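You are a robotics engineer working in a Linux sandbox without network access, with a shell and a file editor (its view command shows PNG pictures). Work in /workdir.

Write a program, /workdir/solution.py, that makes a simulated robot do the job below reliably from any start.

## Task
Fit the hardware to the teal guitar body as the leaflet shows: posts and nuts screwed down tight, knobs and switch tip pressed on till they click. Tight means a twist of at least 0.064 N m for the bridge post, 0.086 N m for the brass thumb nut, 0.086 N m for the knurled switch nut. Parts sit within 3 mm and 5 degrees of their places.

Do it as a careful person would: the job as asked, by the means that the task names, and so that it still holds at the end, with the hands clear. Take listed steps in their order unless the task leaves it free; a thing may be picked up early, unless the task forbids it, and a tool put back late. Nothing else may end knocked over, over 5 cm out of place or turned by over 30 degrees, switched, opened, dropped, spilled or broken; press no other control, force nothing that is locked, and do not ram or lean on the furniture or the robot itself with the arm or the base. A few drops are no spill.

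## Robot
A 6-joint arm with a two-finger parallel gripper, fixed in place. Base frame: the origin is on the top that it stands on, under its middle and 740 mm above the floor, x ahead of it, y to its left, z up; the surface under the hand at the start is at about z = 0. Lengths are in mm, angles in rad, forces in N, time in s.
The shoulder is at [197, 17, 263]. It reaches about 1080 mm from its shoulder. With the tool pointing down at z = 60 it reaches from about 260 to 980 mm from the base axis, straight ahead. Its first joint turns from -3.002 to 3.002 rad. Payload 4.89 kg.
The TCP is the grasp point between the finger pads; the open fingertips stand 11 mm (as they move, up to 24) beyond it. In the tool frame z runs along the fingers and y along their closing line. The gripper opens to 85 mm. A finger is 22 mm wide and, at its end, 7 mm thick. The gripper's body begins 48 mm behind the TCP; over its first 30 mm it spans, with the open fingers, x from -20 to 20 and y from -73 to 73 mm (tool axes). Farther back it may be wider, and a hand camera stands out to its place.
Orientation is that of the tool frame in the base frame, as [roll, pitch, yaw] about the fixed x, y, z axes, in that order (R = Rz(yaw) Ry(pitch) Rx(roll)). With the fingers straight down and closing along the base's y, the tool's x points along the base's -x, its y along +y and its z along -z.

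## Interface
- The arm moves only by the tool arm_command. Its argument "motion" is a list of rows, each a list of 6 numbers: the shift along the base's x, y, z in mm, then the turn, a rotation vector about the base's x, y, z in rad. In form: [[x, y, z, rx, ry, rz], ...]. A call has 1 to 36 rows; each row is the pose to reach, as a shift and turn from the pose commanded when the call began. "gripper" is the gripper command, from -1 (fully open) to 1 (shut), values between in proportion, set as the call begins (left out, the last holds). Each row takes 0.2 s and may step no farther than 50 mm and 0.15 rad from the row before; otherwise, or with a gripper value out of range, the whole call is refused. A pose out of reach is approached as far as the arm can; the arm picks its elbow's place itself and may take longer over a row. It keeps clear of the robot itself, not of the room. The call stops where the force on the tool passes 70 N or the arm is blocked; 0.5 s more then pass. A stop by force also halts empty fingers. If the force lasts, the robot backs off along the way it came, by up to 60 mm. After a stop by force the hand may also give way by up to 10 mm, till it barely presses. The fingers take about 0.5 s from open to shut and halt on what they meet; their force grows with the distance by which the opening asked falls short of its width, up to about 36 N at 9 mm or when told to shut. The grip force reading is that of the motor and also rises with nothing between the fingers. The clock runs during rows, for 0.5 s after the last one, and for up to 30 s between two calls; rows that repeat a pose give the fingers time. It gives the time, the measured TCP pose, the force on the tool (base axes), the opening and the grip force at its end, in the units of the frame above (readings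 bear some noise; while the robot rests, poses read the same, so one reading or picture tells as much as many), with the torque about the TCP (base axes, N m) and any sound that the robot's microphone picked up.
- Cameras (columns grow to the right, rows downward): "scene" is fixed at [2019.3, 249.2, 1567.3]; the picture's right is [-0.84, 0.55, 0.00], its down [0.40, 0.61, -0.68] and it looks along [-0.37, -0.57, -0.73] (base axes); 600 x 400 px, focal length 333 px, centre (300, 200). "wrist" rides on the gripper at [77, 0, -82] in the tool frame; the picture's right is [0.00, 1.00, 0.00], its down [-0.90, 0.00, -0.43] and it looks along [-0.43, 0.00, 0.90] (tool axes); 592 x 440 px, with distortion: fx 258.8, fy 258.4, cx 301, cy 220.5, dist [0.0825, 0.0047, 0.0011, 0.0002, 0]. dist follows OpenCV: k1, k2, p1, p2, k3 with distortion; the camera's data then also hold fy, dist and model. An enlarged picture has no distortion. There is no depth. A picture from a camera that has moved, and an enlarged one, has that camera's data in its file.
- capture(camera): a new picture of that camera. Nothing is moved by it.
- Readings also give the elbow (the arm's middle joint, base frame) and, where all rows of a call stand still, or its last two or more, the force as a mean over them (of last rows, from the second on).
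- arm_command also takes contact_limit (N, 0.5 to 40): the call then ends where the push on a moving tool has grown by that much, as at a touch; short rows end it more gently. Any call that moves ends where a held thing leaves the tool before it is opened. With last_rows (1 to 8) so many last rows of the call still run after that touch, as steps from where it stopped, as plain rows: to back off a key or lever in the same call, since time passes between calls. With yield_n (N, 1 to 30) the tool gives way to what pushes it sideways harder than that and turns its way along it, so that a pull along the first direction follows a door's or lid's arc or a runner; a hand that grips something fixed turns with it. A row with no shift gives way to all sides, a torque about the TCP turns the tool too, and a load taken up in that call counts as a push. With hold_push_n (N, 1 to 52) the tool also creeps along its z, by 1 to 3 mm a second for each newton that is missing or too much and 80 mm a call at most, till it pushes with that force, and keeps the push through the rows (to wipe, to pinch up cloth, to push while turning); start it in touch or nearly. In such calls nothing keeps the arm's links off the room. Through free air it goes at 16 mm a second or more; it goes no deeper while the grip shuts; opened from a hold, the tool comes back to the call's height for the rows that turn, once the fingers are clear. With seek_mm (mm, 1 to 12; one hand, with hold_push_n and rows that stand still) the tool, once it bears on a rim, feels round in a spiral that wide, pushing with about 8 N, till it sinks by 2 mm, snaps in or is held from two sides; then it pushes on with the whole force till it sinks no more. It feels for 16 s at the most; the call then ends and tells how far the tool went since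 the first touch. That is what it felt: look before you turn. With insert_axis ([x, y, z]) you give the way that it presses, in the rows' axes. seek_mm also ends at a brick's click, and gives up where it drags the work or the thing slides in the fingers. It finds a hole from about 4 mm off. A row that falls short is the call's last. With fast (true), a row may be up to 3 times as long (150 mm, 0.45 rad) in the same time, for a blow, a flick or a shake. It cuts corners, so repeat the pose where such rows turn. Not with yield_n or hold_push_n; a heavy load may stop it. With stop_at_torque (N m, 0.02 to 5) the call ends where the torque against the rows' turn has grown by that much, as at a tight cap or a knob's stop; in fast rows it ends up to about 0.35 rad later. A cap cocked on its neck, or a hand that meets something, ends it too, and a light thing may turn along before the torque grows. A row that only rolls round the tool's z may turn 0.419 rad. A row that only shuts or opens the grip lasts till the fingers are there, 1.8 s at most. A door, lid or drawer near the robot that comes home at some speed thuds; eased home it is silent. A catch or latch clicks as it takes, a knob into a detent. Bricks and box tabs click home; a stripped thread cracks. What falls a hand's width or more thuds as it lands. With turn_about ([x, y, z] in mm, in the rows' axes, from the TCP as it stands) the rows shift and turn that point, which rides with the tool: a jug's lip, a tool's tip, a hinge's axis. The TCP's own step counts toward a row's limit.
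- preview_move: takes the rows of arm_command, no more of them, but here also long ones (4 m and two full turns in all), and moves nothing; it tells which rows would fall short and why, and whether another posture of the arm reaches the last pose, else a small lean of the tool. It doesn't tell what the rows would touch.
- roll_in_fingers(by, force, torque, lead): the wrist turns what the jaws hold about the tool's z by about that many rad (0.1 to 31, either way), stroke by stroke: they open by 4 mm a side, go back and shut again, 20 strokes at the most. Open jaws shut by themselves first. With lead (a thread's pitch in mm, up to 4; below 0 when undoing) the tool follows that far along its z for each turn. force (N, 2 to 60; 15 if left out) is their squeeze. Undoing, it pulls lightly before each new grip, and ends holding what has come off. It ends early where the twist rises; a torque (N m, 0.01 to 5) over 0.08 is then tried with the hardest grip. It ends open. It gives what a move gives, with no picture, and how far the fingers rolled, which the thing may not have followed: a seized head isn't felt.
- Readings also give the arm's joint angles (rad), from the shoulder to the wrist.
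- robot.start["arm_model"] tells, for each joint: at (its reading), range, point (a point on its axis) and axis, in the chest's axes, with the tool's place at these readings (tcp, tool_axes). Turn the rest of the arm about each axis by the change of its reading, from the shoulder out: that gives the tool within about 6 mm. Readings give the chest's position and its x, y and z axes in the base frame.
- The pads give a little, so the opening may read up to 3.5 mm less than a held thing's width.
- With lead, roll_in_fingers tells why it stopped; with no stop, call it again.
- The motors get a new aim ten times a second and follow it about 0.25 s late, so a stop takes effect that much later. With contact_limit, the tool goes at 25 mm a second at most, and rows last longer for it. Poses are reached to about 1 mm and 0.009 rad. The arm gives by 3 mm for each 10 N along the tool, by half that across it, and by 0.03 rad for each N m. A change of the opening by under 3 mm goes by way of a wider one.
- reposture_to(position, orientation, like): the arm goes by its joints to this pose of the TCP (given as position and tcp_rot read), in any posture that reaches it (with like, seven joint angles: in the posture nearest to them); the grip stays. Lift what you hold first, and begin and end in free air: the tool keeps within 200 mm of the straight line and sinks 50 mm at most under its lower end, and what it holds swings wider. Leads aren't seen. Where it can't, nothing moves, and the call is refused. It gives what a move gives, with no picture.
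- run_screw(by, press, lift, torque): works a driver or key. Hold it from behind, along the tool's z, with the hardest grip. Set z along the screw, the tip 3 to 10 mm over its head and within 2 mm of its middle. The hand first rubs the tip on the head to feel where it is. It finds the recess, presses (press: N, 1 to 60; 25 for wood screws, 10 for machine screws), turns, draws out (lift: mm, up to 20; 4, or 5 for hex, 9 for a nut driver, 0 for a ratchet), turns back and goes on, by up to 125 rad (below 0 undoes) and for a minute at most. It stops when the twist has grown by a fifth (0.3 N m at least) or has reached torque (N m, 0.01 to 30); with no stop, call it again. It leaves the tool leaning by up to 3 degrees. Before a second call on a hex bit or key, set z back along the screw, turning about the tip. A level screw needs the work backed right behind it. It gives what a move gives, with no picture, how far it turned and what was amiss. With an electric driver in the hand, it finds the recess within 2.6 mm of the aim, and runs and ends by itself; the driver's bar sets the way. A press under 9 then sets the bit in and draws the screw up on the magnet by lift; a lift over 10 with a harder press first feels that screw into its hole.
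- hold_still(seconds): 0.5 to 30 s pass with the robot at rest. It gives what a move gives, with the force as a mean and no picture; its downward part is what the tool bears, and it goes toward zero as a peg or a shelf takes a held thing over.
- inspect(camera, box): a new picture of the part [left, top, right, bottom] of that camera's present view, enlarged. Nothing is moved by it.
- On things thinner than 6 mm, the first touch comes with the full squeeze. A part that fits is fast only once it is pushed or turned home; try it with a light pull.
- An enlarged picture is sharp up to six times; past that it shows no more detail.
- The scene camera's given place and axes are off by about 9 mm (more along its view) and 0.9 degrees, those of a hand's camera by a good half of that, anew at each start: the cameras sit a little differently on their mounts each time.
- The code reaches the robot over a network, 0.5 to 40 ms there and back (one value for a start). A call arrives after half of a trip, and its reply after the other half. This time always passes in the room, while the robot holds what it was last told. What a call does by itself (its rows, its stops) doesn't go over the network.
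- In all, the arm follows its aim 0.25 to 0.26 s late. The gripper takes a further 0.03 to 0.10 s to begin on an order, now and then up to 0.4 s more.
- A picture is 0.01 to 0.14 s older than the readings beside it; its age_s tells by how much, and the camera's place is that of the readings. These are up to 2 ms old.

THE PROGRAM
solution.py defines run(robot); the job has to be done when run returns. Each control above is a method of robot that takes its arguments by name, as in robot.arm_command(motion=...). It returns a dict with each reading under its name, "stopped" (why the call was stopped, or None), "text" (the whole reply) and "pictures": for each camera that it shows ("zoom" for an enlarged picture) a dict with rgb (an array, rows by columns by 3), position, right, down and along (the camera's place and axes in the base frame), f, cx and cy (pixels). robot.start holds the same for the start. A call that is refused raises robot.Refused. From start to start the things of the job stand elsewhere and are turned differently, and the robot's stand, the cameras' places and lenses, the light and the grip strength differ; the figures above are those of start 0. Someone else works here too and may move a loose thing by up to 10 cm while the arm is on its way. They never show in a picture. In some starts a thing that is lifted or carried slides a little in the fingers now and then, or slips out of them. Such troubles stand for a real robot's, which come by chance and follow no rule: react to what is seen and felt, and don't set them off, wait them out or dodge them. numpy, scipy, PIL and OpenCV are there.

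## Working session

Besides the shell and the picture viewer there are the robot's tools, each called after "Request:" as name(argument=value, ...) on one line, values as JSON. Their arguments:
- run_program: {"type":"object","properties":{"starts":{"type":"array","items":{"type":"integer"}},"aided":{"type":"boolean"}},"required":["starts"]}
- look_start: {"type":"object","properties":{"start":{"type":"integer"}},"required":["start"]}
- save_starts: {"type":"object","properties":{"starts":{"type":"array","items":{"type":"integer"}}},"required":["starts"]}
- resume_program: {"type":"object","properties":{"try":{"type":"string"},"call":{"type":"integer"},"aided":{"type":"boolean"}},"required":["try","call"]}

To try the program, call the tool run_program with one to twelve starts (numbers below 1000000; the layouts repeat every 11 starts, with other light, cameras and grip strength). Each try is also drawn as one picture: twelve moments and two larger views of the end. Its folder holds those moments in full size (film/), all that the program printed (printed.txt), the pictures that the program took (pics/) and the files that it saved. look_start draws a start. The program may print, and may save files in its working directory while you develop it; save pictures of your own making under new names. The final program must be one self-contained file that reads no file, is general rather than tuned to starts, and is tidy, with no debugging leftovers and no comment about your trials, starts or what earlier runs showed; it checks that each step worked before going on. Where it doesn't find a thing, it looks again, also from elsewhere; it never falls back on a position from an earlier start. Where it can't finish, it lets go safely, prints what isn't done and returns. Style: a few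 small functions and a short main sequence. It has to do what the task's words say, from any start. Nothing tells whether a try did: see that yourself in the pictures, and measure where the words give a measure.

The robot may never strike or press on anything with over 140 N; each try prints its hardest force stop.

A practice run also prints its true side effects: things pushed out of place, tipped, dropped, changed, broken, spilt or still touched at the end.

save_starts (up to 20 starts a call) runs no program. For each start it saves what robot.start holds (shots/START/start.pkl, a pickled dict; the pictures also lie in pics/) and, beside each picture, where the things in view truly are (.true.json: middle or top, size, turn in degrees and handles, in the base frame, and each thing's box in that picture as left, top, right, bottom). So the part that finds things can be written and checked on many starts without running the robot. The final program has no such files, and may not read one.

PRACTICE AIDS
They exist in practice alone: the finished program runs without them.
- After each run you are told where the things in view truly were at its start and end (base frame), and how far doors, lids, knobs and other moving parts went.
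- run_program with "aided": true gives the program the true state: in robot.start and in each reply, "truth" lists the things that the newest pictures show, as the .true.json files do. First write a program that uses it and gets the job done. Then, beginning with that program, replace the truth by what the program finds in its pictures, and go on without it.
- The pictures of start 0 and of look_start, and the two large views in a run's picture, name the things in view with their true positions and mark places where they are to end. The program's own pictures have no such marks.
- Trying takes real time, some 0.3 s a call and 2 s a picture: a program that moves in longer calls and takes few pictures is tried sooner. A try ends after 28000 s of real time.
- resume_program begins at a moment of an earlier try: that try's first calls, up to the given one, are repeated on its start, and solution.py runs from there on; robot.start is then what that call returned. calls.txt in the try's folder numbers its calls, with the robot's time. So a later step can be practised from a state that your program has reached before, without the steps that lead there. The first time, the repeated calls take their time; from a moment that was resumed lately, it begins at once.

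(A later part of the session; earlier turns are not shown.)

```bash
cd /workdir; wc -l src/*; cat src/a_shapes.py src/b_vision.py
```

```text
  294 src/a_shapes.py
  220 src/b_vision.py
  216 src/c_arm.py
   84 src/d_body.py
  200 src/e_bench.py
  154 src/f_pick.py
  204 src/g_place.py
 1372 total
"""Fit the hardware to the teal guitar body, in the order of the leaflet.

Every thing is known by its edges. The hand camera is calibrated on the body, the loose parts are
looked for around it, and each part is measured before it is gripped, in the fingers and on its seat.
Lengths are in mm, angles in rad, poses are 4 x 4 matrices. The hand's frame has its origin at the TCP,
z up along the fingers, y along their closing line and the camera on its -x side.
"""
from collections import Counter
from contextlib import suppress
from dataclasses import dataclass
from itertools import islice, product
from operator import attrgetter

import cv2
import numpy as np
from numpy.linalg import inv, norm
from scipy.ndimage import maximum_filter1d
from scipy.optimize import least_squares
from scipy.spatial.transform import Rotation

X, Y, Z, ROLL, PITCH, YAW = range(6)
FLAT = (X, Y, YAW)


class Trouble(Exception):
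    """A step did not work."""


# ---------------------------------------------------------------- geometry

def frame(at=(0, 0, 0), yaw=0.0, tilt=0.0, roll=0.0):
    pose = np.eye(4)
    pose[:3, :3] = Rotation.from_euler("ZYX", [yaw, tilt, roll]).as_matrix()
    pose[:3, 3] = at
    return pose


def nudge(change):
    """The pose of a shift and a rotation vector."""
    pose = frame(change[:3])
    pose[:3, :3] = Rotation.from_rotvec(change[3:]).as_matrix()
    return pose


def change_of(pose):
    return np.r_[pose[:3, 3], Rotation.from_matrix(pose[:3, :3]).as_rotvec()]


def carry(pose, points):
    return np.asarray(points) @ pose[:3, :3].T + pose[:3, 3]


def raised(pose, by):
    return frame((0, 0, by)) @ pose


def shifted(pose, change):
    """A pose after a shift and turn along level axes that have its place and heading."""
    level = frame(pose[:3, 3], yaw_of(pose))
    return level @ nudge(change) @ inv(level) @ pose


def yaw_of(pose):
    return np.arctan2(-pose[0, 1], pose[1, 1])


def heading_of(pose):
    return np.arctan2(pose[1, 0], pose[0, 0])


def tilt_of(pose):
    return np.arctan2(-pose[2, 0], pose[2, 2])


def wrap(angle, period=2 * np.pi):
    return (angle + period / 2) % period - period / 2


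# ---------------------------------------------------------------- the things

# An edge point is a row: place, outward normal, and when it shows. A RIM always shows, a FOOT
# where its wall faces the camera, and SKIN where the line of sight grazes it.
RIM, FOOT, SKIN = range(3)


def trace(corners, z, shows=RIM):
    """Edge points spread evenly along a closed level polygon that runs anticlockwise."""
    corners = np.vstack([corners, corners[:1]])
    run = np.r_[0, np.cumsum(norm(np.diff(corners, axis=0), axis=1))]
    count = int(np.clip(run[-1], 24, 300))
    steps = (np.arange(count) + 0.5) * run[-1] / count
    xy = np.c_[np.interp(steps, run, corners[:, 0]), np.interp(steps, run, corners[:, 1])]
    ahead = np.roll(xy, -1, axis=0) - np.roll(xy, 1, axis=0)
    normal = ahead[:, ::-1] * (1, -1) / norm(ahead, axis=1, keepdims=True)
    return np.c_[xy, np.full(count, z), normal, np.zeros(count), np.full(count, shows)]


def slab(half_x, half_y, corner, z, at=(0, 0), shows=RIM):
    turn = (np.arange(96) + 0.5) * np.pi / 48
    way = np.c_[np.cos(turn), np.sin(turn)]
    return trace(way * corner + np.sign(way) * (half_x - corner, half_y - corner) + at, z, shows)


def circle(radius, z, at=(0, 0), shows=RIM):
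    return slab(radius, radius, radius, z, at, shows)


def wall(radius, bottom, top, stretch=(0, 0)):
    """The skin of an upright cylinder whose quarters stand so far from the middle."""
    turn, z = (a.ravel() for a in np.meshgrid(np.radians(np.arange(1, 360, 4)), np.arange(bottom + 0.5, top)))
    way = np.c_[np.cos(turn), np.sin(turn)]
    return np.c_[radius * way + np.sign(way) * stretch, z, way, np.zeros(len(z)), np.full(len(z), SKIN)]


def dome(radius, z):
    """The skin of a half ball that stands at height z."""
    rise, turn = (np.arange(1200) + 0.5) / 1200, np.arange(1200) * np.pi * (3 - np.sqrt(5))
    ball = np.c_[np.sqrt(1 - rise ** 2)[:, None] * np.c_[np.cos(turn), np.sin(turn)], rise]
    return np.c_[ball * radius + (0, 0, z), ball, np.full(1200, SKIN)]


def poles(rows):
    return [circle(2.35, 22, (x, y)) for x in range(-25, 26, 10) for y in rows]


@dataclass(eq=False)
class Kind:
    """A kind of thing. Its frame stands in the middle of its underside, x along its length."""
    name: str
    size: tuple             # length, width, height
    face: float             # height of the face by which it is recognised
    edges: np.ndarray
    paint: np.ndarray       # points that have its hue
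    hue: str = "plain"
    grip: float = 0.0       # height of the fingertips when they hold it
    rest: float = 0.0       # height at which it waits on its holder
    drums: tuple = ()       # the cylinders that it is made of, the widest first: radius, bottom, top
    stretch: tuple = (0, 0)     # how far their quarters stand from its middle
    topples: tuple = ()     # the angles from upright at which it can come to lie
    sure: float = 0.95      # the merit at which it is taken as found after a fall

    def __post_init__(self):
        length, width, height = self.size
        self.round = length == width
        self.free = (X, Y) if self.round else FLAT
        self.turns = np.radians(np.arange(0, 360, 15 if self.round else 180))     # some that leave it the same
        bold = np.vstack([loop for loop in self.edges if self.round or len(loop) > 24])
        bold = bold[(bold[:, 6] == RIM) & (abs(bold[:, 2] - self.face) < 2.5)]
        self.sketch = bold if len(bold) else circle(self.size[0] / 2, self.face)
        self.edges, self.paint = np.vstack(self.edges), self.paint[:, :3]
        ends = [slab(*np.add(self.stretch, radius), radius, z) for radius, *ends in self.drums for z in ends]
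        self.outline = np.vstack([self.edges[self.edges[:, 6] != FOOT], *ends, *(wall(*drum, self.stretch) for drum in self.drums)])
        rim = slab(length / 2, width / 2, width / 2 if self.round else 1, 0)[::2, :3]
        self.hull = np.vstack([rim, rim + (0, 0, height)])


POST = Kind("bridge post", (18, 18, 30), 18, [circle(8.4, 18), circle(1.1, 30), circle(8.9, 12.3, shows=FOOT)],
            circle(5.5, 18), grip=12.9, rest=4, drums=((9, 12, 18), (4, 0, 12), (2, 18, 30)), topples=(0.6, 1.14, 1.57, 2.1), sure=0.72)
THUMB_NUT = Kind("brass thumb nut", (16, 16, 10), 10, [circle(7.3, 10), circle(3.75, 10), circle(7.9, 0.5, shows=FOOT)],
                 circle(5.5, 10), "brass", grip=4, rest=16, drums=((8, 0, 10),), topples=(1.57,))
TAILPIECE = Kind("tailpiece", (101, 19, 12), 11.5,
                 [slab(49.8, 8.8, 8.8, 11.2), circle(3.43, 12, (-41, 0)), circle(3.43, 12, (41, 0))],
                 slab(30, 4, 1, 12), grip=2.5, drums=((8.8, 0.8, 11.2),), stretch=(41, 0), topples=(1.57,))
BRIDGE = Kind("saddle bridge", (88, 13, 12.5), 9.3,
              [slab(43.5, 6.42, 6.42, 9.2), circle(2.42, 9.4, (-37, 0)), circle(2.42, 9.4, (37, 0))],
              slab(41, 5, 5, 9.3), grip=2, drums=((6.3, 0.7, 9.2),), stretch=(37.1, 0), topples=(-1.57, 1.57, 3.14))
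JACK_CUP = Kind("jack cup", (29, 29, 25.4), 25, [circle(3.25, 24.2), circle(9, 24.2), circle(9.95, 25.4),
                                                 circle(13.45, 25.4), circle(14.4, 24.4, shows=FOOT)],
                circle(6, 24), grip=15.5, drums=((14.5, 20, 25.4), (10.7, 0, 20)), topples=(1.38, 3.14), sure=0.75)
DISC = Kind("switch disc", (33, 33, 2), 2, [circle(16.4, 2), circle(6.45, 2)], circle(11, 2), grip=-6, rest=20)
SWITCH_NUT = Kind("switch nut", (20, 20, 8), 8, [circle(9.3, 8), circle(6.75, 8), circle(9.9, 0.4, shows=FOOT)],
                  circle(8, 8), grip=2.6, rest=12, drums=((10, 0, 8),), topples=(1.57,))
TIP = Kind("switch tip", (9, 9, 17), 12.5, [dome(4.5, 12.5), wall(4.5, 0, 12.5), circle(4.3, 0.3, shows=FOOT)],
           circle(2, 14), "orange", grip=4, rest=12, drums=((4.5, 0, 12.5),), topples=(1.57,))
KNOB = Kind("control knob", (24, 24, 16), 16, [circle(7.85, 16.1), circle(11.75, 0.4, shows=FOOT)],
            circle(9.3, 14), grip=4, drums=((12, 0, 16),), topples=(1.57, 3.14))
SILVER_PICKUP = Kind("silver pickup", (70, 38, 22), 21.5, [slab(34.4, 18.4, 2.5, 21)] + poles((-9.4, 9.4)),
                     slab(30, 14.5, 1, 21.5), grip=11.5, drums=((2.5, 0.5, 21),), stretch=(31.9, 15.9), topples=(-1.57, 1.57, 3.14))
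BLACK_PICKUP = Kind("black pickup", (70, 38, 22), 21.5, [slab(34.7, 18.8, 2.9, 20.1)] + poles((-9.4, 9.4)),
                    slab(30, 14.5, 1, 21.5), grip=11.5, drums=((2.9, 0.3, 20.1),), stretch=(31.8, 15.9), topples=(-1.57, 1.57, 3.14))
SLIM_PICKUP = Kind("slim white pickup", (70, 18, 22), 21.5, [slab(34.65, 8.7, 7.9, 21.5)] + poles((0,)),
                   slab(28, 5, 1, 21.5), grip=11.5, drums=((8.8, 0.3, 21.5),), stretch=(25.9, 0), topples=(-1.57, 1.57, 3.14))
WIDE_RING = Kind("wide pickup ring", (88, 46, 7), 7, [slab(43.6, 22.9, 2.9, 7), slab(35.6, 19.6, 3.1, 7)]
                 + [circle(1.3, 7, at) for at in product((-40, 40), (-17, 17))], slab(38, 21.2, 1, 7), grip=1.5,
                 topples=(-0.5, 0.5))
SLIM_RING = Kind("slim pickup ring", (88, 26, 7), 7, [slab(43.6, 12.95, 2.9, 7), slab(35.6, 9.65, 6.1, 7)]
                 + [circle(1.3, 7, (x, 0)) for x in (-40, 40)], slab(38, 11.2, 1, 7), grip=1.5, topples=(-0.7, 0.7))
POST_HOLDER = Kind("post holder", (176, 48, 16), 16, [slab(87.5, 23.5, 4, 15.7)], slab(80, 18, 2, 16), "wood")
SWITCH_HOLDER = Kind("switch parts holder", (140, 48, 12), 12, [slab(69.5, 23.5, 4, 11.7)], slab(64, 20, 2, 12), "wood")
HOLDER_OF = {POST: POST_HOLDER, THUMB_NUT: POST_HOLDER, DISC: SWITCH_HOLDER, SWITCH_NUT: SWITCH_HOLDER, TIP: SWITCH_HOLDER}

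# The body's frame stands on the table under the middle of the two bushings, x toward the neck.
TOP = 42.0
BUSHINGS = [(0, 37), (0, -37)]
STUDS = [(-46, 41), (-46, -41)]
POTS = [(-86, -104), (-34, -118), (18, -106), (65, -82)]
JACK, SWITCH = (-114, -52), (186, 80)
CAVITIES = [(50, 0), (105, 0), (160, 0)]
OUTLINE = np.array([
    (-130, -118), (-114, -134), (-104, -140), (-82, -151), (-57, -156), (-22, -156), (2, -152), (32, -140),
    (80, -113), (106, -104), (120, -104), (136, -106), (186, -124), (199, -125), (212, -122), (224, -113),
    (230, -101), (231, -93), (225, -62), (228, -52), (231, -46), (241, -36), (254, -29), (254, 35), (253, 54),
    (248, 74), (243, 87), (234, 100), (218, 113), (197, 120), (176, 120), (124, 105), (102, 104), (80, 109),
    (16, 140), (-24, 151), (-55, 151), (-74, 148), (-94, 140), (-109, 130), (-116, 124), (-126, 110), (-130, 98),
    (-132, 78), (-126, 46), (-124, 23), (-132, 2), (-151, -35), (-154, -47), (-154, -73), (-144, -99)], np.float32)
MARKS = {
    **{at: np.vstack([circle(6.4, 44, at), circle(4.26, 44, at)]) for at in BUSHINGS},
    **{at: np.vstack([circle(6.38, 45.9, at), circle(2, 64, at)]) for at in STUDS},
    **{at: np.vstack([circle(7.3, 42.55, at), circle(2, 56.2, at)]) for at in POTS},
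    JACK: circle(11.2, TOP, JACK),
    SWITCH: np.vstack([circle(5, 52, SWITCH), circle(1.1, 68.7, SWITCH), circle(6, 51, SWITCH, FOOT)]),
    CAVITIES[0]: slab(19.55, 35.55, 3.2, TOP, CAVITIES[0]),
    CAVITIES[1]: slab(9.55, 35.55, 6.2, TOP, CAVITIES[1]),
    CAVITIES[2]: slab(19.55, 35.55, 3.2, TOP, CAVITIES[2]),
}
BODY = Kind("guitar body", (410, 309, TOP), TOP, [trace(OUTLINE, TOP)] + [MARKS[at][::2] for at in CAVITIES + [JACK]],
            trace(0.85 * OUTLINE, TOP), "teal")
LEAFLET = Kind("leaflet", (420, 297, 2), 0, [slab(210, 148.5, 1, 0)], slab(205, 143.5, 1, 0))
LEAN = nudge(np.array([0, 0, 0, 1.1, 0, 0])) @ frame((0, 148.5, 0))    # the leaflet, from the middle of its lower edge


@dataclass(eq=False)
class Thing:
    kind: Kind
    pose: np.ndarray
    merit: float = 0.0

    @property
    def middle(self):
        return carry(self.pose, (0, 0, self.kind.size[2] / 2))

    @property
    def top(self):
        return carry(self.pose, self.kind.hull)[:, 2].max()

    @property
    def bottom(self):
        return carry(self.pose, self.kind.outline[:, :3] if self.kind.round and self.kind.drums else self.kind.hull)[:, 2].min()

    @property
    def upright(self):
        return self.pose[2, 2] > (0.8 if self.kind.round else 0.7)

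    @property
    def level(self):
        return self.pose[2, 2] > 0.996

    @property
    def aimless(self):
        return self.kind.round and abs(self.pose[2, 2]) > 0.97

    def moved(self, middle):
        return Thing(self.kind, frame(middle - self.middle) @ self.pose)

    def turned(self, yaw):
        about = frame(self.middle)
        return Thing(self.kind, about @ frame(yaw=yaw) @ inv(about) @ self.pose)

    def beside(self, points):
        """How far each of the points is from its sides."""
        local, (length, width, _) = carry(inv(self.pose), points)[:, :2], self.kind.size
        if self.kind is BODY:
            return np.array([max(-cv2.pointPolygonTest(OUTLINE, tuple(point), True), 0) for point in local])
        if self.kind.round:
            return np.maximum(norm(local, axis=1) - width / 2, 0)
        return norm(np.maximum(abs(local) - (length / 2, width / 2), 0), axis=1)

    def gaps(self, points):
        """How far each of the points is from it."""
        return np.hypot(self.beside(points), np.maximum(carry(inv(self.pose), points)[:, 2] - self.kind.size[2], 0))

    def overlaps(self, other):
        return any(a.beside(carry(b.pose, b.kind.paint)).min() == 0 for a, b in ((self, other), (other, self)))

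    def shows_in(self, shot):
        return shot.covers(shot.pixels(carry(self.pose, self.kind.paint))).all()


merit = attrgetter("merit")


def lying(kind, point, pitch=0.0):
    """A thing that lies on a point of a level floor, toppled by the pitch."""
    fall = frame(point, tilt=-pitch) if kind.round else frame(point, roll=pitch)
    thing = Thing(kind, fall @ frame((0, 0, -kind.size[2] / 2)))
    return Thing(kind, raised(thing.pose, point[2] - thing.bottom))


def peg(at, width, top):
    return Thing(Kind("peg", (width, width, top), top, [circle(width / 2, top)], circle(width / 2, top)), frame((*at, 0)))


PEGS = [*(peg(at, 13, 44) for at in BUSHINGS), *(peg(at, 5, 64) for at in STUDS), *(peg(at, 5, 56.2) for at in POTS),
        peg(SWITCH, 12, 52), peg(SWITCH, 3, 68.7)]
# ---------------------------------------------------------------- seeing

def camera_of(picture):
    pose = frame(picture["position"])
    pose[:3, :3] = Rotation.from_matrix(np.c_[picture["right"], picture["down"], picture["along"]]).as_matrix()
    return pose


class Shot:
    """A picture without distortion, and the pose of the camera that took it."""

    def __init__(self, picture, pose):
        self.rgb = cv2.GaussianBlur(picture["rgb"].astype(np.float32), (0, 0), 0.7)
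        self.f, self.centre = picture["f"], np.array([picture["cx"], picture["cy"]])
        self.pose = pose
        self.clear = np.pad(np.ones(np.array(self.rgb.shape[:2]) - 8, np.uint8), 4)
        some = self.rgb[::4, ::4].reshape(-1, 3)
        pale = some[(np.ptp(some, axis=1) < 0.25 * some.max(axis=1)) & (some.max(axis=1) > 40)]
        self.grey = np.median(pale, axis=0) if len(pale) > 100 else np.full(3, 128.0)

    def pixels(self, points):
        seen = (points - self.pose[:3, 3]) @ self.pose[:3, :3]
        return seen[..., :2] / np.maximum(seen[..., 2:], 1.0) * self.f + self.centre

    def behind(self, points, z):
        """The points at a height that the camera sees in line with the given ones."""
        rays = points - self.pose[:3, 3]
        return points + rays * (z - points[..., 2:]) / rays[..., 2:]

    def hide(self, points):
        """Leave out what lies behind a convex thing."""
        cv2.fillConvexPoly(self.clear, cv2.convexHull(self.pixels(points).clip(-9999, 9999).astype(np.int32)), 0)

    def strike(self, points, width):
        """Leave out a closed line, so many pixels wide."""
        cv2.polylines(self.clear, [self.pixels(points).clip(-9999, 9999).astype(np.int32)], True, 0, width)

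    def covers(self, pixels):
        column, row = np.moveaxis(np.clip(pixels, 0, np.array(self.clear.shape[::-1]) - 1).astype(int), -1, 0)
        return self.clear[row, column] > 0

    def sample(self, pixels):
        return cv2.remap(self.rgb, pixels.astype(np.float32), None, cv2.INTER_CUBIC, borderMode=cv2.BORDER_REPLICATE)


def outline(thing, shot):
    """All the edges of a thing that it does not hide itself."""
    kind = thing.kind
    sight = carry(inv(thing.pose), shot.pose[:3, 3]) - (0, 0, kind.size[2] / 2)
    sight /= norm(sight)
    edges = kind.outline[(kind.outline[:, 6] != SKIN) | (abs(kind.outline[:, 3:6] @ sight) < 0.2)]
    probes = edges[:, :3] + np.outer((0.7, 1.5, 3, 6, 12), sight)[:, None]
    out, z = norm(np.maximum(abs(probes[..., :2]) - kind.stretch, 0), axis=2), probes[..., 2]
    hidden = np.zeros(len(edges), bool)
    for radius, bottom, top in kind.drums:
        hidden |= ((out < radius - 0.5) & (z > bottom) & (z < top - 0.2)).any(axis=0)
    return edges[~hidden]


def known_edges(thing, shot):
    return thing.kind.edges if thing.upright else outline(thing, shot)


def showing(edges, pose, shot):
    """The edge points that the camera can see, and the direction of the edge at each."""
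    sight = carry(inv(pose), shot.pose[:3, 3]) - edges[:, :3]
    sight /= norm(sight, axis=1, keepdims=True)
    facing, shows = (sight * edges[:, 3:6]).sum(axis=1), edges[:, 6]
    along = np.cross(edges[:, 3:6], np.where(shows[:, None] == SKIN, sight, (0, 0, 1)))
    grazed = abs(facing) < np.where(edges[:, 5] == 0, np.radians(2) * norm(sight[:, :2], axis=1), 0.03)
    keep = (shows == RIM) | (shows == FOOT) & (facing > 0.05) | (shows == SKIN) & grazed
    return edges[keep, :3], along[keep]


def edge_gaps(shot, points, along, window):
    """For each point: its normal in the picture, and how far along it, in pixels, the nearest strong edge
    lies (NaN for none). Also the pixels to a mm."""
    at = shot.pixels(points)
    normal = (shot.pixels(points + 0.01 * along) - at)[:, ::-1] * (1, -1)
    normal /= norm(normal, axis=1, keepdims=True) + 1e-12
    scale = shot.f / np.median((points - shot.pose[:3, 3]) @ shot.pose[:3, 2])
    reach = max(window * scale, 1.5)
    steps = np.arange(-np.ceil(reach) - 1, np.ceil(reach) + 1.1, 0.5)
    sideways = normal[:, None, ::-1] * (1, -1)
    line = at[:, None] + steps[:, None] * normal[:, None]
    profile = sum(shot.sample(line + k * sideways) for k in (-1, 0, 1)) / 3
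    slope, steps = norm(profile[:, 2:] - profile[:, :-2], axis=2), steps[1:-1]
    before, peak, after = slope[:, :-2], slope[:, 1:-1], slope[:, 2:]
    weight = peak * (peak >= before) * (peak > after) * np.exp(-0.5 * (steps[1:-1] / reach) ** 2)
    top = np.arange(len(at)), weight.argmax(axis=1)
    bend = np.minimum(before[top] - 2 * peak[top] + after[top], -1e-6)
    gap = steps[1:-1][top[1]] + 0.25 * (before[top] - after[top]) / bend
    return normal, np.where((weight[top] > 2.5) & shot.covers(at), gap, np.nan), scale


def misfit(shot, edges, pose, axes, reach):
    """How far the edges of the picture lie from those of the pose, in pixels, how that changes along each
    of the level axes, and what gap is too large to trust."""
    points, along = showing(edges, pose, shot)
    normal, gap, scale = edge_gaps(shot, carry(pose, points), along @ pose[:3, :3].T, reach)
    good = np.isfinite(gap)
    here, *there = (shot.pixels(carry(shifted(pose, 0.01 * axis), points[good])) for axis in (np.zeros(6), *axes))
    slopes = ((there - here) * normal[good]).sum(axis=2).T / 0.01
    return gap[good], slopes, np.full(good.sum(), max(0.3 * reach * scale, 0.5))


def fit_views(views, pose, free, window, trust):
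    """Move the pose along its free axes till, in each view (a picture and the edges to expect in it), the edges
    lie on those of the picture, which may be up to `window` mm off. Where the pictures leave it open, the pose
    stays within about `trust` mm of the guess. Returns the pose and the share of the edges that is borne out."""
    axes, moved = np.diag([1, 1, 1, 0.03, 0.03, 0.03])[list(free)], np.zeros(len(free))
    for reach in [*np.geomspace(window, 0.3, 6), 0.3, 0.3]:
        gap, slopes, doubt = map(np.concatenate, zip(*(misfit(*view, pose, axes, reach) for view in views)))
        if len(gap) < 8:
            return pose, 0.0
        step, hold = np.zeros(len(free)), (2 / trust) ** 2
        for _ in range(6):
            weight = 1 / (1 + ((gap - slopes @ step) / doubt) ** 2)
            step = np.linalg.solve(slopes.T * weight @ slopes + hold * np.eye(len(free)),
                                   slopes.T @ (weight * gap) - hold * moved)
        pose, moved = shifted(pose, step @ axes), moved + step
    return pose, min(support(*view, pose) for view in views)


def fit(shot, edges, pose, free=FLAT, window=1.5, trust=3.0):
    return fit_views([(shot, edges)], pose, free, window, trust)


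def best(fits):
    return max(fits, key=lambda found: found[1])


def support(shot, edges, pose):
    """The share of the edges in view that the picture bears out. Ends count as much as sides."""
    points, along = showing(edges, pose, shot)
    points, is_end = carry(pose, points), abs(along[:, 1]) > abs(along[:, 0])
    _, gap, scale = edge_gaps(shot, points, along @ pose[:3, :3].T, 0.8)
    inside, met = shot.covers(shot.pixels(points)), abs(gap) < max(0.25 * scale, 0.8)
    return np.mean([met[group].sum() / max(inside[group].sum(), min(0.4 * group.sum(), 50), 1) for group in (is_end, ~is_end)])


def grain(image):
    """The direction of the edges in an image, with the angle doubled and the strength capped."""
    across, down = cv2.Sobel(image, -1, 1, 0, scale=1 / 8), cv2.Sobel(image, -1, 0, 1, scale=1 / 8)
    xx, yy, xy = ((a * b).sum(axis=2) for a, b in ((across, across), (down, down), (across, down)))
    return cv2.GaussianBlur(np.dstack([xx - yy, 2 * xy]) / (xx + yy + 30)[..., None], (0, 0), 0.8)


def shadow(edges, pose, shot, middle):
    """Edges as the camera sees them on the level of a point: their places from that point, and their grain."""
    points, along = showing(edges, pose, shot)
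    here, ahead = shot.behind(carry(pose, np.array([points, points + 0.1 * along])), middle[2])[..., :2]
    angles = 2 * np.arctan2(*(ahead - here).T[::-1])
    return here - middle[:2], -np.c_[np.cos(angles), np.sin(angles)]


def likeness(shot, shadows, middle, shifts, step):
    """How well each of the shadows matches the picture after each of the shifts."""
    cells = np.round((shot.behind(middle + shifts, middle[2]) - middle)[:, :2] / step).astype(int)
    half, radius = abs(cells).max(), int(max(abs(places).max() for places, _ in shadows) / step) + 2
    line = np.arange(-half - radius, half + radius + 1) * step
    pixels = shot.pixels(middle + np.dstack([*np.meshgrid(line, line), np.zeros((len(line), len(line)))]))
    picture, scores = grain(shot.sample(pixels)) * shot.covers(pixels)[..., None].astype(np.float32), []
    for places, grains in shadows:
        stencil = np.zeros((2 * radius + 1, 2 * radius + 1, 2), np.float32)
        stencil[tuple(np.round(places / step).astype(int).T[::-1] + radius)] = grains
        match = cv2.matchTemplate(picture, stencil / np.sum(stencil ** 2), cv2.TM_CCORR)
        scores.append(match[cells[:, 1] + half, cells[:, 0] + half])
    return np.array(scores)


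def search(shots, guesses, reach, step, count=1, rise=0):
    """The best rough places of a thing that lies like one of the guesses, but up to `reach` mm aside and
    `rise` mm higher or lower. One that stands at a known height is matched by its sketch alone."""
    kind, plain = guesses[0].kind, guesses[0].upright and not rise
    middle = carry(guesses[0].pose, (0, 0, kind.face)) if plain else guesses[0].middle
    line, score = np.arange(-int(reach / step), int(reach / step) + 1) * step, 0
    shifts = np.stack(np.meshgrid(line, line, np.arange(-rise, rise + 0.1, 2 * step)), axis=-1).reshape(-1, 3)
    for shot in shots:
        shadows = [shadow(kind.sketch if plain else outline(guess, shot), guess.pose, shot, middle) for guess in guesses]
        score = score + likeness(shot, shadows, middle, shifts, step) / len(shots)
    score, which, found = score.max(axis=0), score.argmax(axis=0), []
    for _ in range(count):
        top = score.argmax()
        found.append(Thing(kind, frame(shifts[top]) @ guesses[which[top]].pose, float(score[top])))
        score[norm(shifts - shifts[top], axis=1) < 0.6 * kind.size[1]] = -1
    return found


def locate(shot, guess, reach, turn=10):
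    """A thing as it shows in a close picture, up to `reach` mm and `turn` degrees from the guess.
    Its merit is over 1 where it is truly there."""
    kind, free = guess.kind, (X, Y) if guess.aimless else FLAT
    yaws = [0] if guess.aimless else np.radians(np.arange(-turn, turn + 1, 5 if kind.round else 2))
    rough = search([shot], [guess.turned(yaw) for yaw in yaws], reach, 0.3 if kind.round else 0.7)[0]
    pose, share = best(fit(shot, known_edges(rough, shot), rough.pose, free, window) for window in (0.7, 1.5))
    return Thing(kind, pose, rough.merit + share)


def colours(shot, pose, points):
    """The colours at points of a thing, as shares of the picture's grey."""
    return shot.sample(shot.pixels(carry(pose, points))[None])[0].clip(1) / shot.grey


def hues(rgb):
    red, green, blue = rgb.T
    return np.select([red < 0.75 * green, red > 1.7 * green, green > 1.75 * blue, red > 1.5 * blue],
                     ["teal", "orange", "brass", "wood"], "plain")


def painted(shot, kind, pose):
    """The share of a thing at this pose that has the kind's hue. A black pickup's poles outshine its face."""
    paint = colours(shot, pose, kind.paint)
    if kind in (SILVER_PICKUP, BLACK_PICKUP):
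        shine = colours(shot, pose, [pole[:, :3].mean(axis=0) for pole in poles((-9.4, 9.4))])
        if (np.median(shine) > 1.15 * np.median(paint)) != (kind is BLACK_PICKUP):
            return 0.0
    return np.mean(hues(paint) == kind.hue)
```

```bash
cd /workdir; cat src/c_arm.py src/d_body.py
```

```text
# ---------------------------------------------------------------- moving

TOOL = np.diag([-1.0, 1.0, -1.0, 1.0])      # the tool's axes in the hand's frame
CRUISE = 150.0                              # a height of the TCP at which the hand clears everything


def finger_reach(width):
    """How far the fingertips stand beyond the TCP at an opening."""
    return np.sqrt(57.15 ** 2 - (width / 2 - 6) ** 2) - 32.85


def finger_hulls(width):
    """Points on the outside of each finger and of each finger's links, at an opening."""
    finger = [(0, 0), (3.5, 0), (7, 0), (7, 8), (13, 9), (13, 20), (13, 33), (0, 38)]
    links = [(0, 38), (13, 33), (36, 40), (45, 65), (0, 65)]
    return [np.array([(x, side * (width / 2 + out), z - finger_reach(width))
                      for x in np.linspace(-half, half, 5) for out, z in profile])
            for side in (-1, 1) for profile, half in ((finger, 11), (links, 19))]


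def hand_hull(width):
    """Points on the outside of the fingers, the palm and the camera."""
    palm = [circle(38, z)[::16, :3] for z in (78, 100, 130)]
    return np.vstack(finger_hulls(width) + palm + [list(product((-95, -60), (-30, 0, 30), (66, 100)))])


class Arm:
    """The robot in terms of hand poses.

    Its joints move in notches of most of a mm. So `aim`, the pose that it is told to hold, is averaged over
    the readings after short moves, while `pose` is where the hand is."""

    def __init__(self, robot):
        self.robot, self.leaflet, self.rear = robot, None, np.zeros(3)
        self.load, self.clicked = 0.0, False    # the width of what it holds, and whether that has clicked home
        self.opening = 85.0                     # how far the fingers were last opened
        self.note(robot.start)
        self.lens = robot.start["pictures"]["wrist"]
        self.mount = inv(self.pose) @ camera_of(self.lens)
        self.axis = np.array(robot.start["arm_model"]["point"][0][:2]) + robot.start["chest position"][:2]

    def note(self, reply):
        self.pose = frame(reply["position"])
        self.pose[:3, :3] = Rotation.from_euler("xyz", reply["tcp_rot"]).as_matrix() @ TOOL[:3, :3]
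        self.aim, self.readings = self.pose, 1
        self.width, self.stopped, self.text = reply["grip_width"], reply.get("stopped"), reply["text"]
        self.push = reply.get("mean force", reply["ft_force"])[2]
        self.clicked = (self.clicked or "snap" in self.text) and "heard: pop" not in self.text
        self.reply = reply  # dev

    def command(self, poses, **options):
        short, readings = norm(poses[-1][:3, 3] - self.aim[:3, 3]) < 20, self.readings
        self.note(self.robot.arm_command(motion=self.rows(poses), **options))
        miss = change_of(inv(poses[-1]) @ self.pose)
        if short and not self.stopped and norm(miss[:3]) < 2.5:
            self.readings = min(readings + 1, 4)
            self.aim = poses[-1] @ nudge(miss / self.readings)
        if self.width < self.load - 4:
            self.load = 0.0
            raise Trouble("it slipped out of the fingers")

    def rows(self, poses):
        """The poses as shifts and turns from the aim. A turn goes on past half a circle."""
        rows, last = [], np.zeros(3)
        for pose in poses:
            turn = Rotation.from_matrix(pose[:3, :3] @ self.aim[:3, :3].T).as_rotvec()
            if norm(turn - last) > np.pi:
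                turn *= 1 - 2 * np.pi / norm(turn)
            rows.append(np.r_[pose[:3, 3] - self.aim[:3, 3], turn].tolist())
            last = turn
        return rows

    def bearing(self, point):
        return np.arctan2(point[1] - self.axis[1], point[0] - self.axis[0])

    def posture(self, pose):
        """The angle of the last joint at a pose, and points along the arm from the wrist to the shoulder."""
        centre, shoulder = carry(pose, (0, 0, 242)), np.r_[self.axis, 263]
        turn = self.bearing(centre) - np.arcsin(134 / max(norm(centre[:2] - self.axis), 134))
        out, side, up = frame(yaw=turn)[:3, :3].T
        back = np.cross(pose[:3, 2], side)
        wrist = centre + 100 * back / norm(back)
        span = wrist - 134 * side - shoulder
        rise = np.arctan2(span[2], span @ out) + np.arccos(min((425 ** 2 - 392 ** 2 + span @ span) / (850 * norm(span)), 1))
        elbow = shoulder + 425 * (np.cos(rise) * out + np.sin(rise) * up)
        corners = np.array([centre, wrist, wrist - 140 * side, elbow, elbow + 138 * side, shoulder + 138 * side])
        return np.arctan2(-back @ pose[:3, 1], -back @ pose[:3, 0]), np.linspace(corners[:-1], corners[1:], 12).reshape(-1, 3)

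    def clearance(self, pose):
        """How far the arm stays at a pose from what lies on the table, the wall to its rear and the leaflet."""
        links = self.posture(pose)[1]
        spare = [links[:, 2].min() - 130, 98 - (links @ self.rear).max()]
        if self.leaflet:
            hand = carry(pose, [(0, 0, 30), (0, 0, 90), (-60, 0, 90), (0, 0, 140), (0, 0, 190)])
            spare += [*(self.leaflet.gaps(hand) - (25, 50, 50, 50, 50)), self.leaflet.gaps(links).min() - 58]
        return min(spare)

    def polar(self, pose):
        """Bearing, radius, height, yaw from the bearing (as the last joint has to turn), tilt and roll."""
        bearing, last_joint = self.bearing(pose[:3, 3]), self.posture(pose)[0]
        yaw, tilt, roll = Rotation.from_matrix(pose[:3, :3]).as_euler("ZYX")
        return np.array([bearing, norm(pose[:2, 3] - self.axis), pose[2, 3], wrap(yaw - bearing + last_joint) - last_joint,
                         tilt, roll])

    def path(self, poses, step=40.0):
        """Poses in short steps through the given ones, swinging round the robot's axis."""
        between, start = [], self.polar(self.aim)
        for pose in poses:
            change = self.polar(pose) - start
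            way = np.hypot(change[0] * max(start[1], start[1] + change[1]), norm(change[1:3]))
            count = int(max(way / step, norm([change[0] + change[3], *change[4:]]) / 0.12)) + 1
            for share in np.arange(1, count) / count:
                bearing, radius, z, yaw, tilt, roll = start + share * change
                at = self.axis + radius * np.array([np.cos(bearing), np.sin(bearing)])
                between.append(frame((*at, z), bearing + yaw, tilt, roll))
            between.append(pose)
            start = start + change
        return between

    def outward(self, pose, by):
        return frame(by * frame(yaw=self.bearing(pose[:3, 3]))[:3, 0]) @ pose

    def reaches(self, poses):
        steps = self.path(poses)
        if min(map(self.clearance, steps)) < min(0, self.clearance(self.aim)) - 2 or abs(self.posture(steps[-1])[0]) > 2.95:
            return False
        chosen = [steps[k] for k in np.unique(np.linspace(0, len(steps) - 1, 35).astype(int))[:-1]] + steps[-2:]
        try:
            return "short" not in self.robot.preview_move(motion=self.rows(chosen))["text"]
        except self.robot.Refused:
            return False

    def eased(self, pose):
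        """A pose moved along its radius to where the arm is neither cramped nor stretched."""
        hand, wrist = norm(carry(pose, [(0, 0, 0), (0, 0, 242)])[:, :2] - self.axis, axis=1)
        return self.outward(pose, max(340 - min(hand, wrist), 0) - max(wrist - 780, 0))

    def travel(self, goal, then=None, lower=None):
        """Go to a pose over everything that lies between, but only if the arm could go on from there to the pose
        `then`. `lower` brings the way down. Returns whether it went."""
        height = max(CRUISE, min(self.aim[2, 3], goal[2, 3]))
        start, end = (raised(pose, max(height - pose[2, 3], 0)) for pose in (self.aim, goal))
        ways, easy = [[start, end]], [self.eased(start), self.eased(end)]
        if not np.allclose(easy, ways[0]):
            ways += [[start, *easy, end], [*easy, end], easy]
        beyond = [] if then is None else [raised(self.outward(then, -3), by) for by in (0, 15)]
        for way in [lower(way) for way in ways[:2] if lower] + [way + [goal] for way in ways]:
            if self.reaches(way + beyond):
                self.move(*way)
                return True
        return False

    def move(self, *poses, step=40.0):
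        """Go through free air and come to rest."""
        steps = self.path(poses, step)
        while steps:
            some, steps = steps[:22], steps[22:]
            self.command(some + some[-1:] * 3)
            if self.stopped or "out of reach" in self.text:
                raise Trouble(f"a move ended early ({self.stopped or 'out of reach'})")

    def settle(self, goal, stops):
        """Come down to a pose with so many stops on the last mm, which average out the notches."""
        for k in reversed(range(stops)):
            self.move(raised(goal, 1.7 * k))

    def sink(self, goal, force, step):
        """Go down to a pose in steps of this length, or till the push has grown by the force.
        Returns how far above the pose the hand has ended."""
        steps = self.path([goal], max(step, norm(self.aim[:3, 3] - goal[:3, 3]) / 30))
        self.command(steps + [goal] * 2, contact_limit=force)
        return self.pose[2, 3] - goal[2, 3]

    def creep(self, goal, within):
        """Edge toward a nearby pose till the hand is that close to it."""
        for _ in range(4):
            if norm(self.pose[:3, 3] - goal[:3, 3]) > within and self.push < 3:
                self.move(goal)

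    def feel(self, force):
        """Feel round for the way down, then push with the force."""
        self.command([self.aim] * 4, hold_push_n=force, seek_mm=3, insert_axis=[0, 0, -1])

    def lift(self, by, step=10.0):
        self.move(raised(self.aim, by), step=step)

    def grip(self, width):
        """Set the fingers to an opening. Any push is taken off first."""
        if width and self.push > 4:
            self.lift(0.25 * self.push)
        aim, readings, self.load, self.opening = self.aim, self.readings, 0.0, width or self.opening
        self.command([aim] * 4, gripper=1 - 2 * min(width, 85) / 85)
        self.aim, self.readings = aim, readings

    def shoot(self, point, span):
        """An enlarged picture, `span` mm wide, about a point."""
        camera, lens = self.pose @ self.mount, self.lens
        seen = carry(inv(camera), point)
        ray = seen[:2] / seen[2]
        middle = np.array([lens["cx"], lens["cy"]]) + lens["f"] * ray * (1 + lens.get("dist", [0])[0] * ray @ ray)
        size = np.array(lens["rgb"].shape[1::-1], float)
        half = size / 2 * np.clip(span * lens["f"] / seen[2] / size[0], 1 / 6, 0.98)
        middle = np.clip(middle, half, size - half)
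        box = np.r_[middle - half, middle + half].tolist()
        shot = Shot(self.robot.inspect(camera="wrist", box=box)["pictures"]["zoom"], camera)
        for points in finger_hulls(self.width):
            shot.hide(carry(self.pose, points))
        return shot

    def look(self, point, distance, span, turns=(0.0,), tilts=(0.2, 0.5, -0.1, 0.8, -0.35)):
        """A picture of a point from as nearly above as the arm allows; None where it is out of reach."""
        for turn, tilt in product(turns, tilts):
            pose = frame(point, self.bearing(point) + turn, tilt) @ frame(distance * np.array([-0.2, 0, 0.98]))
            if self.travel(pose @ frame(-self.mount[:3, 3])):
                return self.shoot(point, span)
        return None
# ---------------------------------------------------------------- the body and the camera's mount

def teal_spots(arm):
    """Spots round the robot, those first at which the scene camera sees most teal."""
    picture = arm.robot.start["pictures"]["scene"]
    shot, patch = Shot(picture, camera_of(picture)), np.array(list(product(range(-120, 121, 12), range(-120, 121, 12), [0])))

    def teal(spot):
        red, green, blue = colours(shot, frame(spot), patch).T
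        tint = np.clip((np.minimum(green, blue) - red) / np.maximum(green, blue), 0, 1)
        return np.mean(tint * shot.covers(shot.pixels(spot + patch)))

    bearings = np.radians(np.arange(-120, 121, 10))
    return sorted(np.c_[arm.axis + 515 * np.c_[np.cos(bearings), np.sin(bearings)], np.full(len(bearings), TOP)], key=teal)[::-1]


def find_body(arm):
    """The rough pose of the body, from high views of where it may lie."""
    arm.lift(420 - arm.pose[2, 3], 40)
    for spot in teal_spots(arm)[:10]:
        shot = arm.look(spot, 480, 2000)
        guesses = [Thing(BODY, frame((*spot[:2], 0), yaw)) for yaw in np.radians(np.arange(0, 360, 2))]
        for body in search([shot], guesses, 330, 4.0, 2) if shot else ():
            if body.merit > 0.42 and painted(shot, BODY, body.pose) > 0.7:
                return body.pose
    raise Trouble("the guitar body was not found")


def find_leaflet(arm, body):
    """The leaflet, which stands behind the body: the place at which its lower rim outshines what lies outside it."""
    shot = arm.look(carry(body, (40, 130, 0)), 500, 2000)
    if shot is None:
        raise Trouble("the leaflet's place is out of reach")
    rim = LEAFLET.edges[LEAFLET.edges[:, 1] < 0][::3]
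    shifts = np.array(list(product(range(-200, 280, 6), range(100, 400, 5), [0])))
    found = []
    for yaw in np.radians(np.arange(-44, 45, 2)):
        inside, outside = (shot.pixels(carry(body, carry(frame(yaw=yaw) @ LEAN, rim[:, :3] + by * rim[:, 3:6]) + shifts[:, None]))
                           for by in (-4, 5))
        contrast = ((shot.sample(inside) - shot.sample(outside)).min(axis=2) * shot.covers(inside)).mean(axis=1)
        found.append(Thing(LEAFLET, body @ frame(shifts[contrast.argmax()], yaw) @ LEAN, contrast.max() / shot.grey.mean()))
    return max(found, key=merit)


def sight_body(shot, guess, edges):
    """The pose at which the body shows in a picture, though the camera's place may be well off."""
    turns = np.radians(np.arange(-4, 4.1, 1))
    rough = [search([shot], [Thing(BODY, guess @ frame((0, 0, z), yaw)) for yaw in turns], 25, 1.2)[0] for z in range(-12, 13, 4)]
    pose, _ = fit(shot, BODY.edges, max(rough, key=merit).pose, range(6), 3.0, 10.0)
    return fit(shot, edges, pose, range(6), 2.0, 10.0)


def calibrate(arm, body):
    """Find where the camera truly sits on the hand, from views of the body's marks at several turns and
    tilts of the hand. Returns the body's pose."""
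    edges, views = np.vstack(list(MARKS.values())), []
    for turn, tilt in ((0, 0.2), (0, 0.8), (1.5, 0.7), (2.3, 0.0), (-1.5, 0.7), (-1.5, -0.15), (-2.9, 0.5), (0, -0.15)):
        shot = arm.look(carry(body, (15, -25, TOP)), 215, 270, (turn,), (tilt,))
        if shot is None:
            continue
        pose, share = sight_body(shot, body, edges)
        if share > 0.55:
            points = edges[shot.covers(shot.pixels(carry(pose, edges[:, :3]))), :3][::10]
            views.append((shot, arm.pose, points, shot.pixels(carry(pose, points))))
            body = frame(pose[:3, 3], yaw_of(pose)) if len(views) == 1 else body
    if len(views) < 5:
        raise Trouble("the body's marks were not seen from enough sides")

    def unpack(change):
        return arm.mount @ nudge(change[:6]), body @ frame(change[6:9], change[9])

    def misses(change):
        mount, pose = unpack(change)
        for shot, hand, _, _ in views:
            shot.pose = hand @ mount
        return np.concatenate([shot.pixels(carry(pose, points)) - seen for shot, _, points, seen in views]).ravel()

    result = least_squares(misses, np.zeros(10), loss="soft_l1", x_scale="jac")
    if np.median(abs(result.fun)) > 1.0:
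        raise Trouble("the views of the body do not agree")
    arm.mount, body = unpack(result.x)
    return body
```

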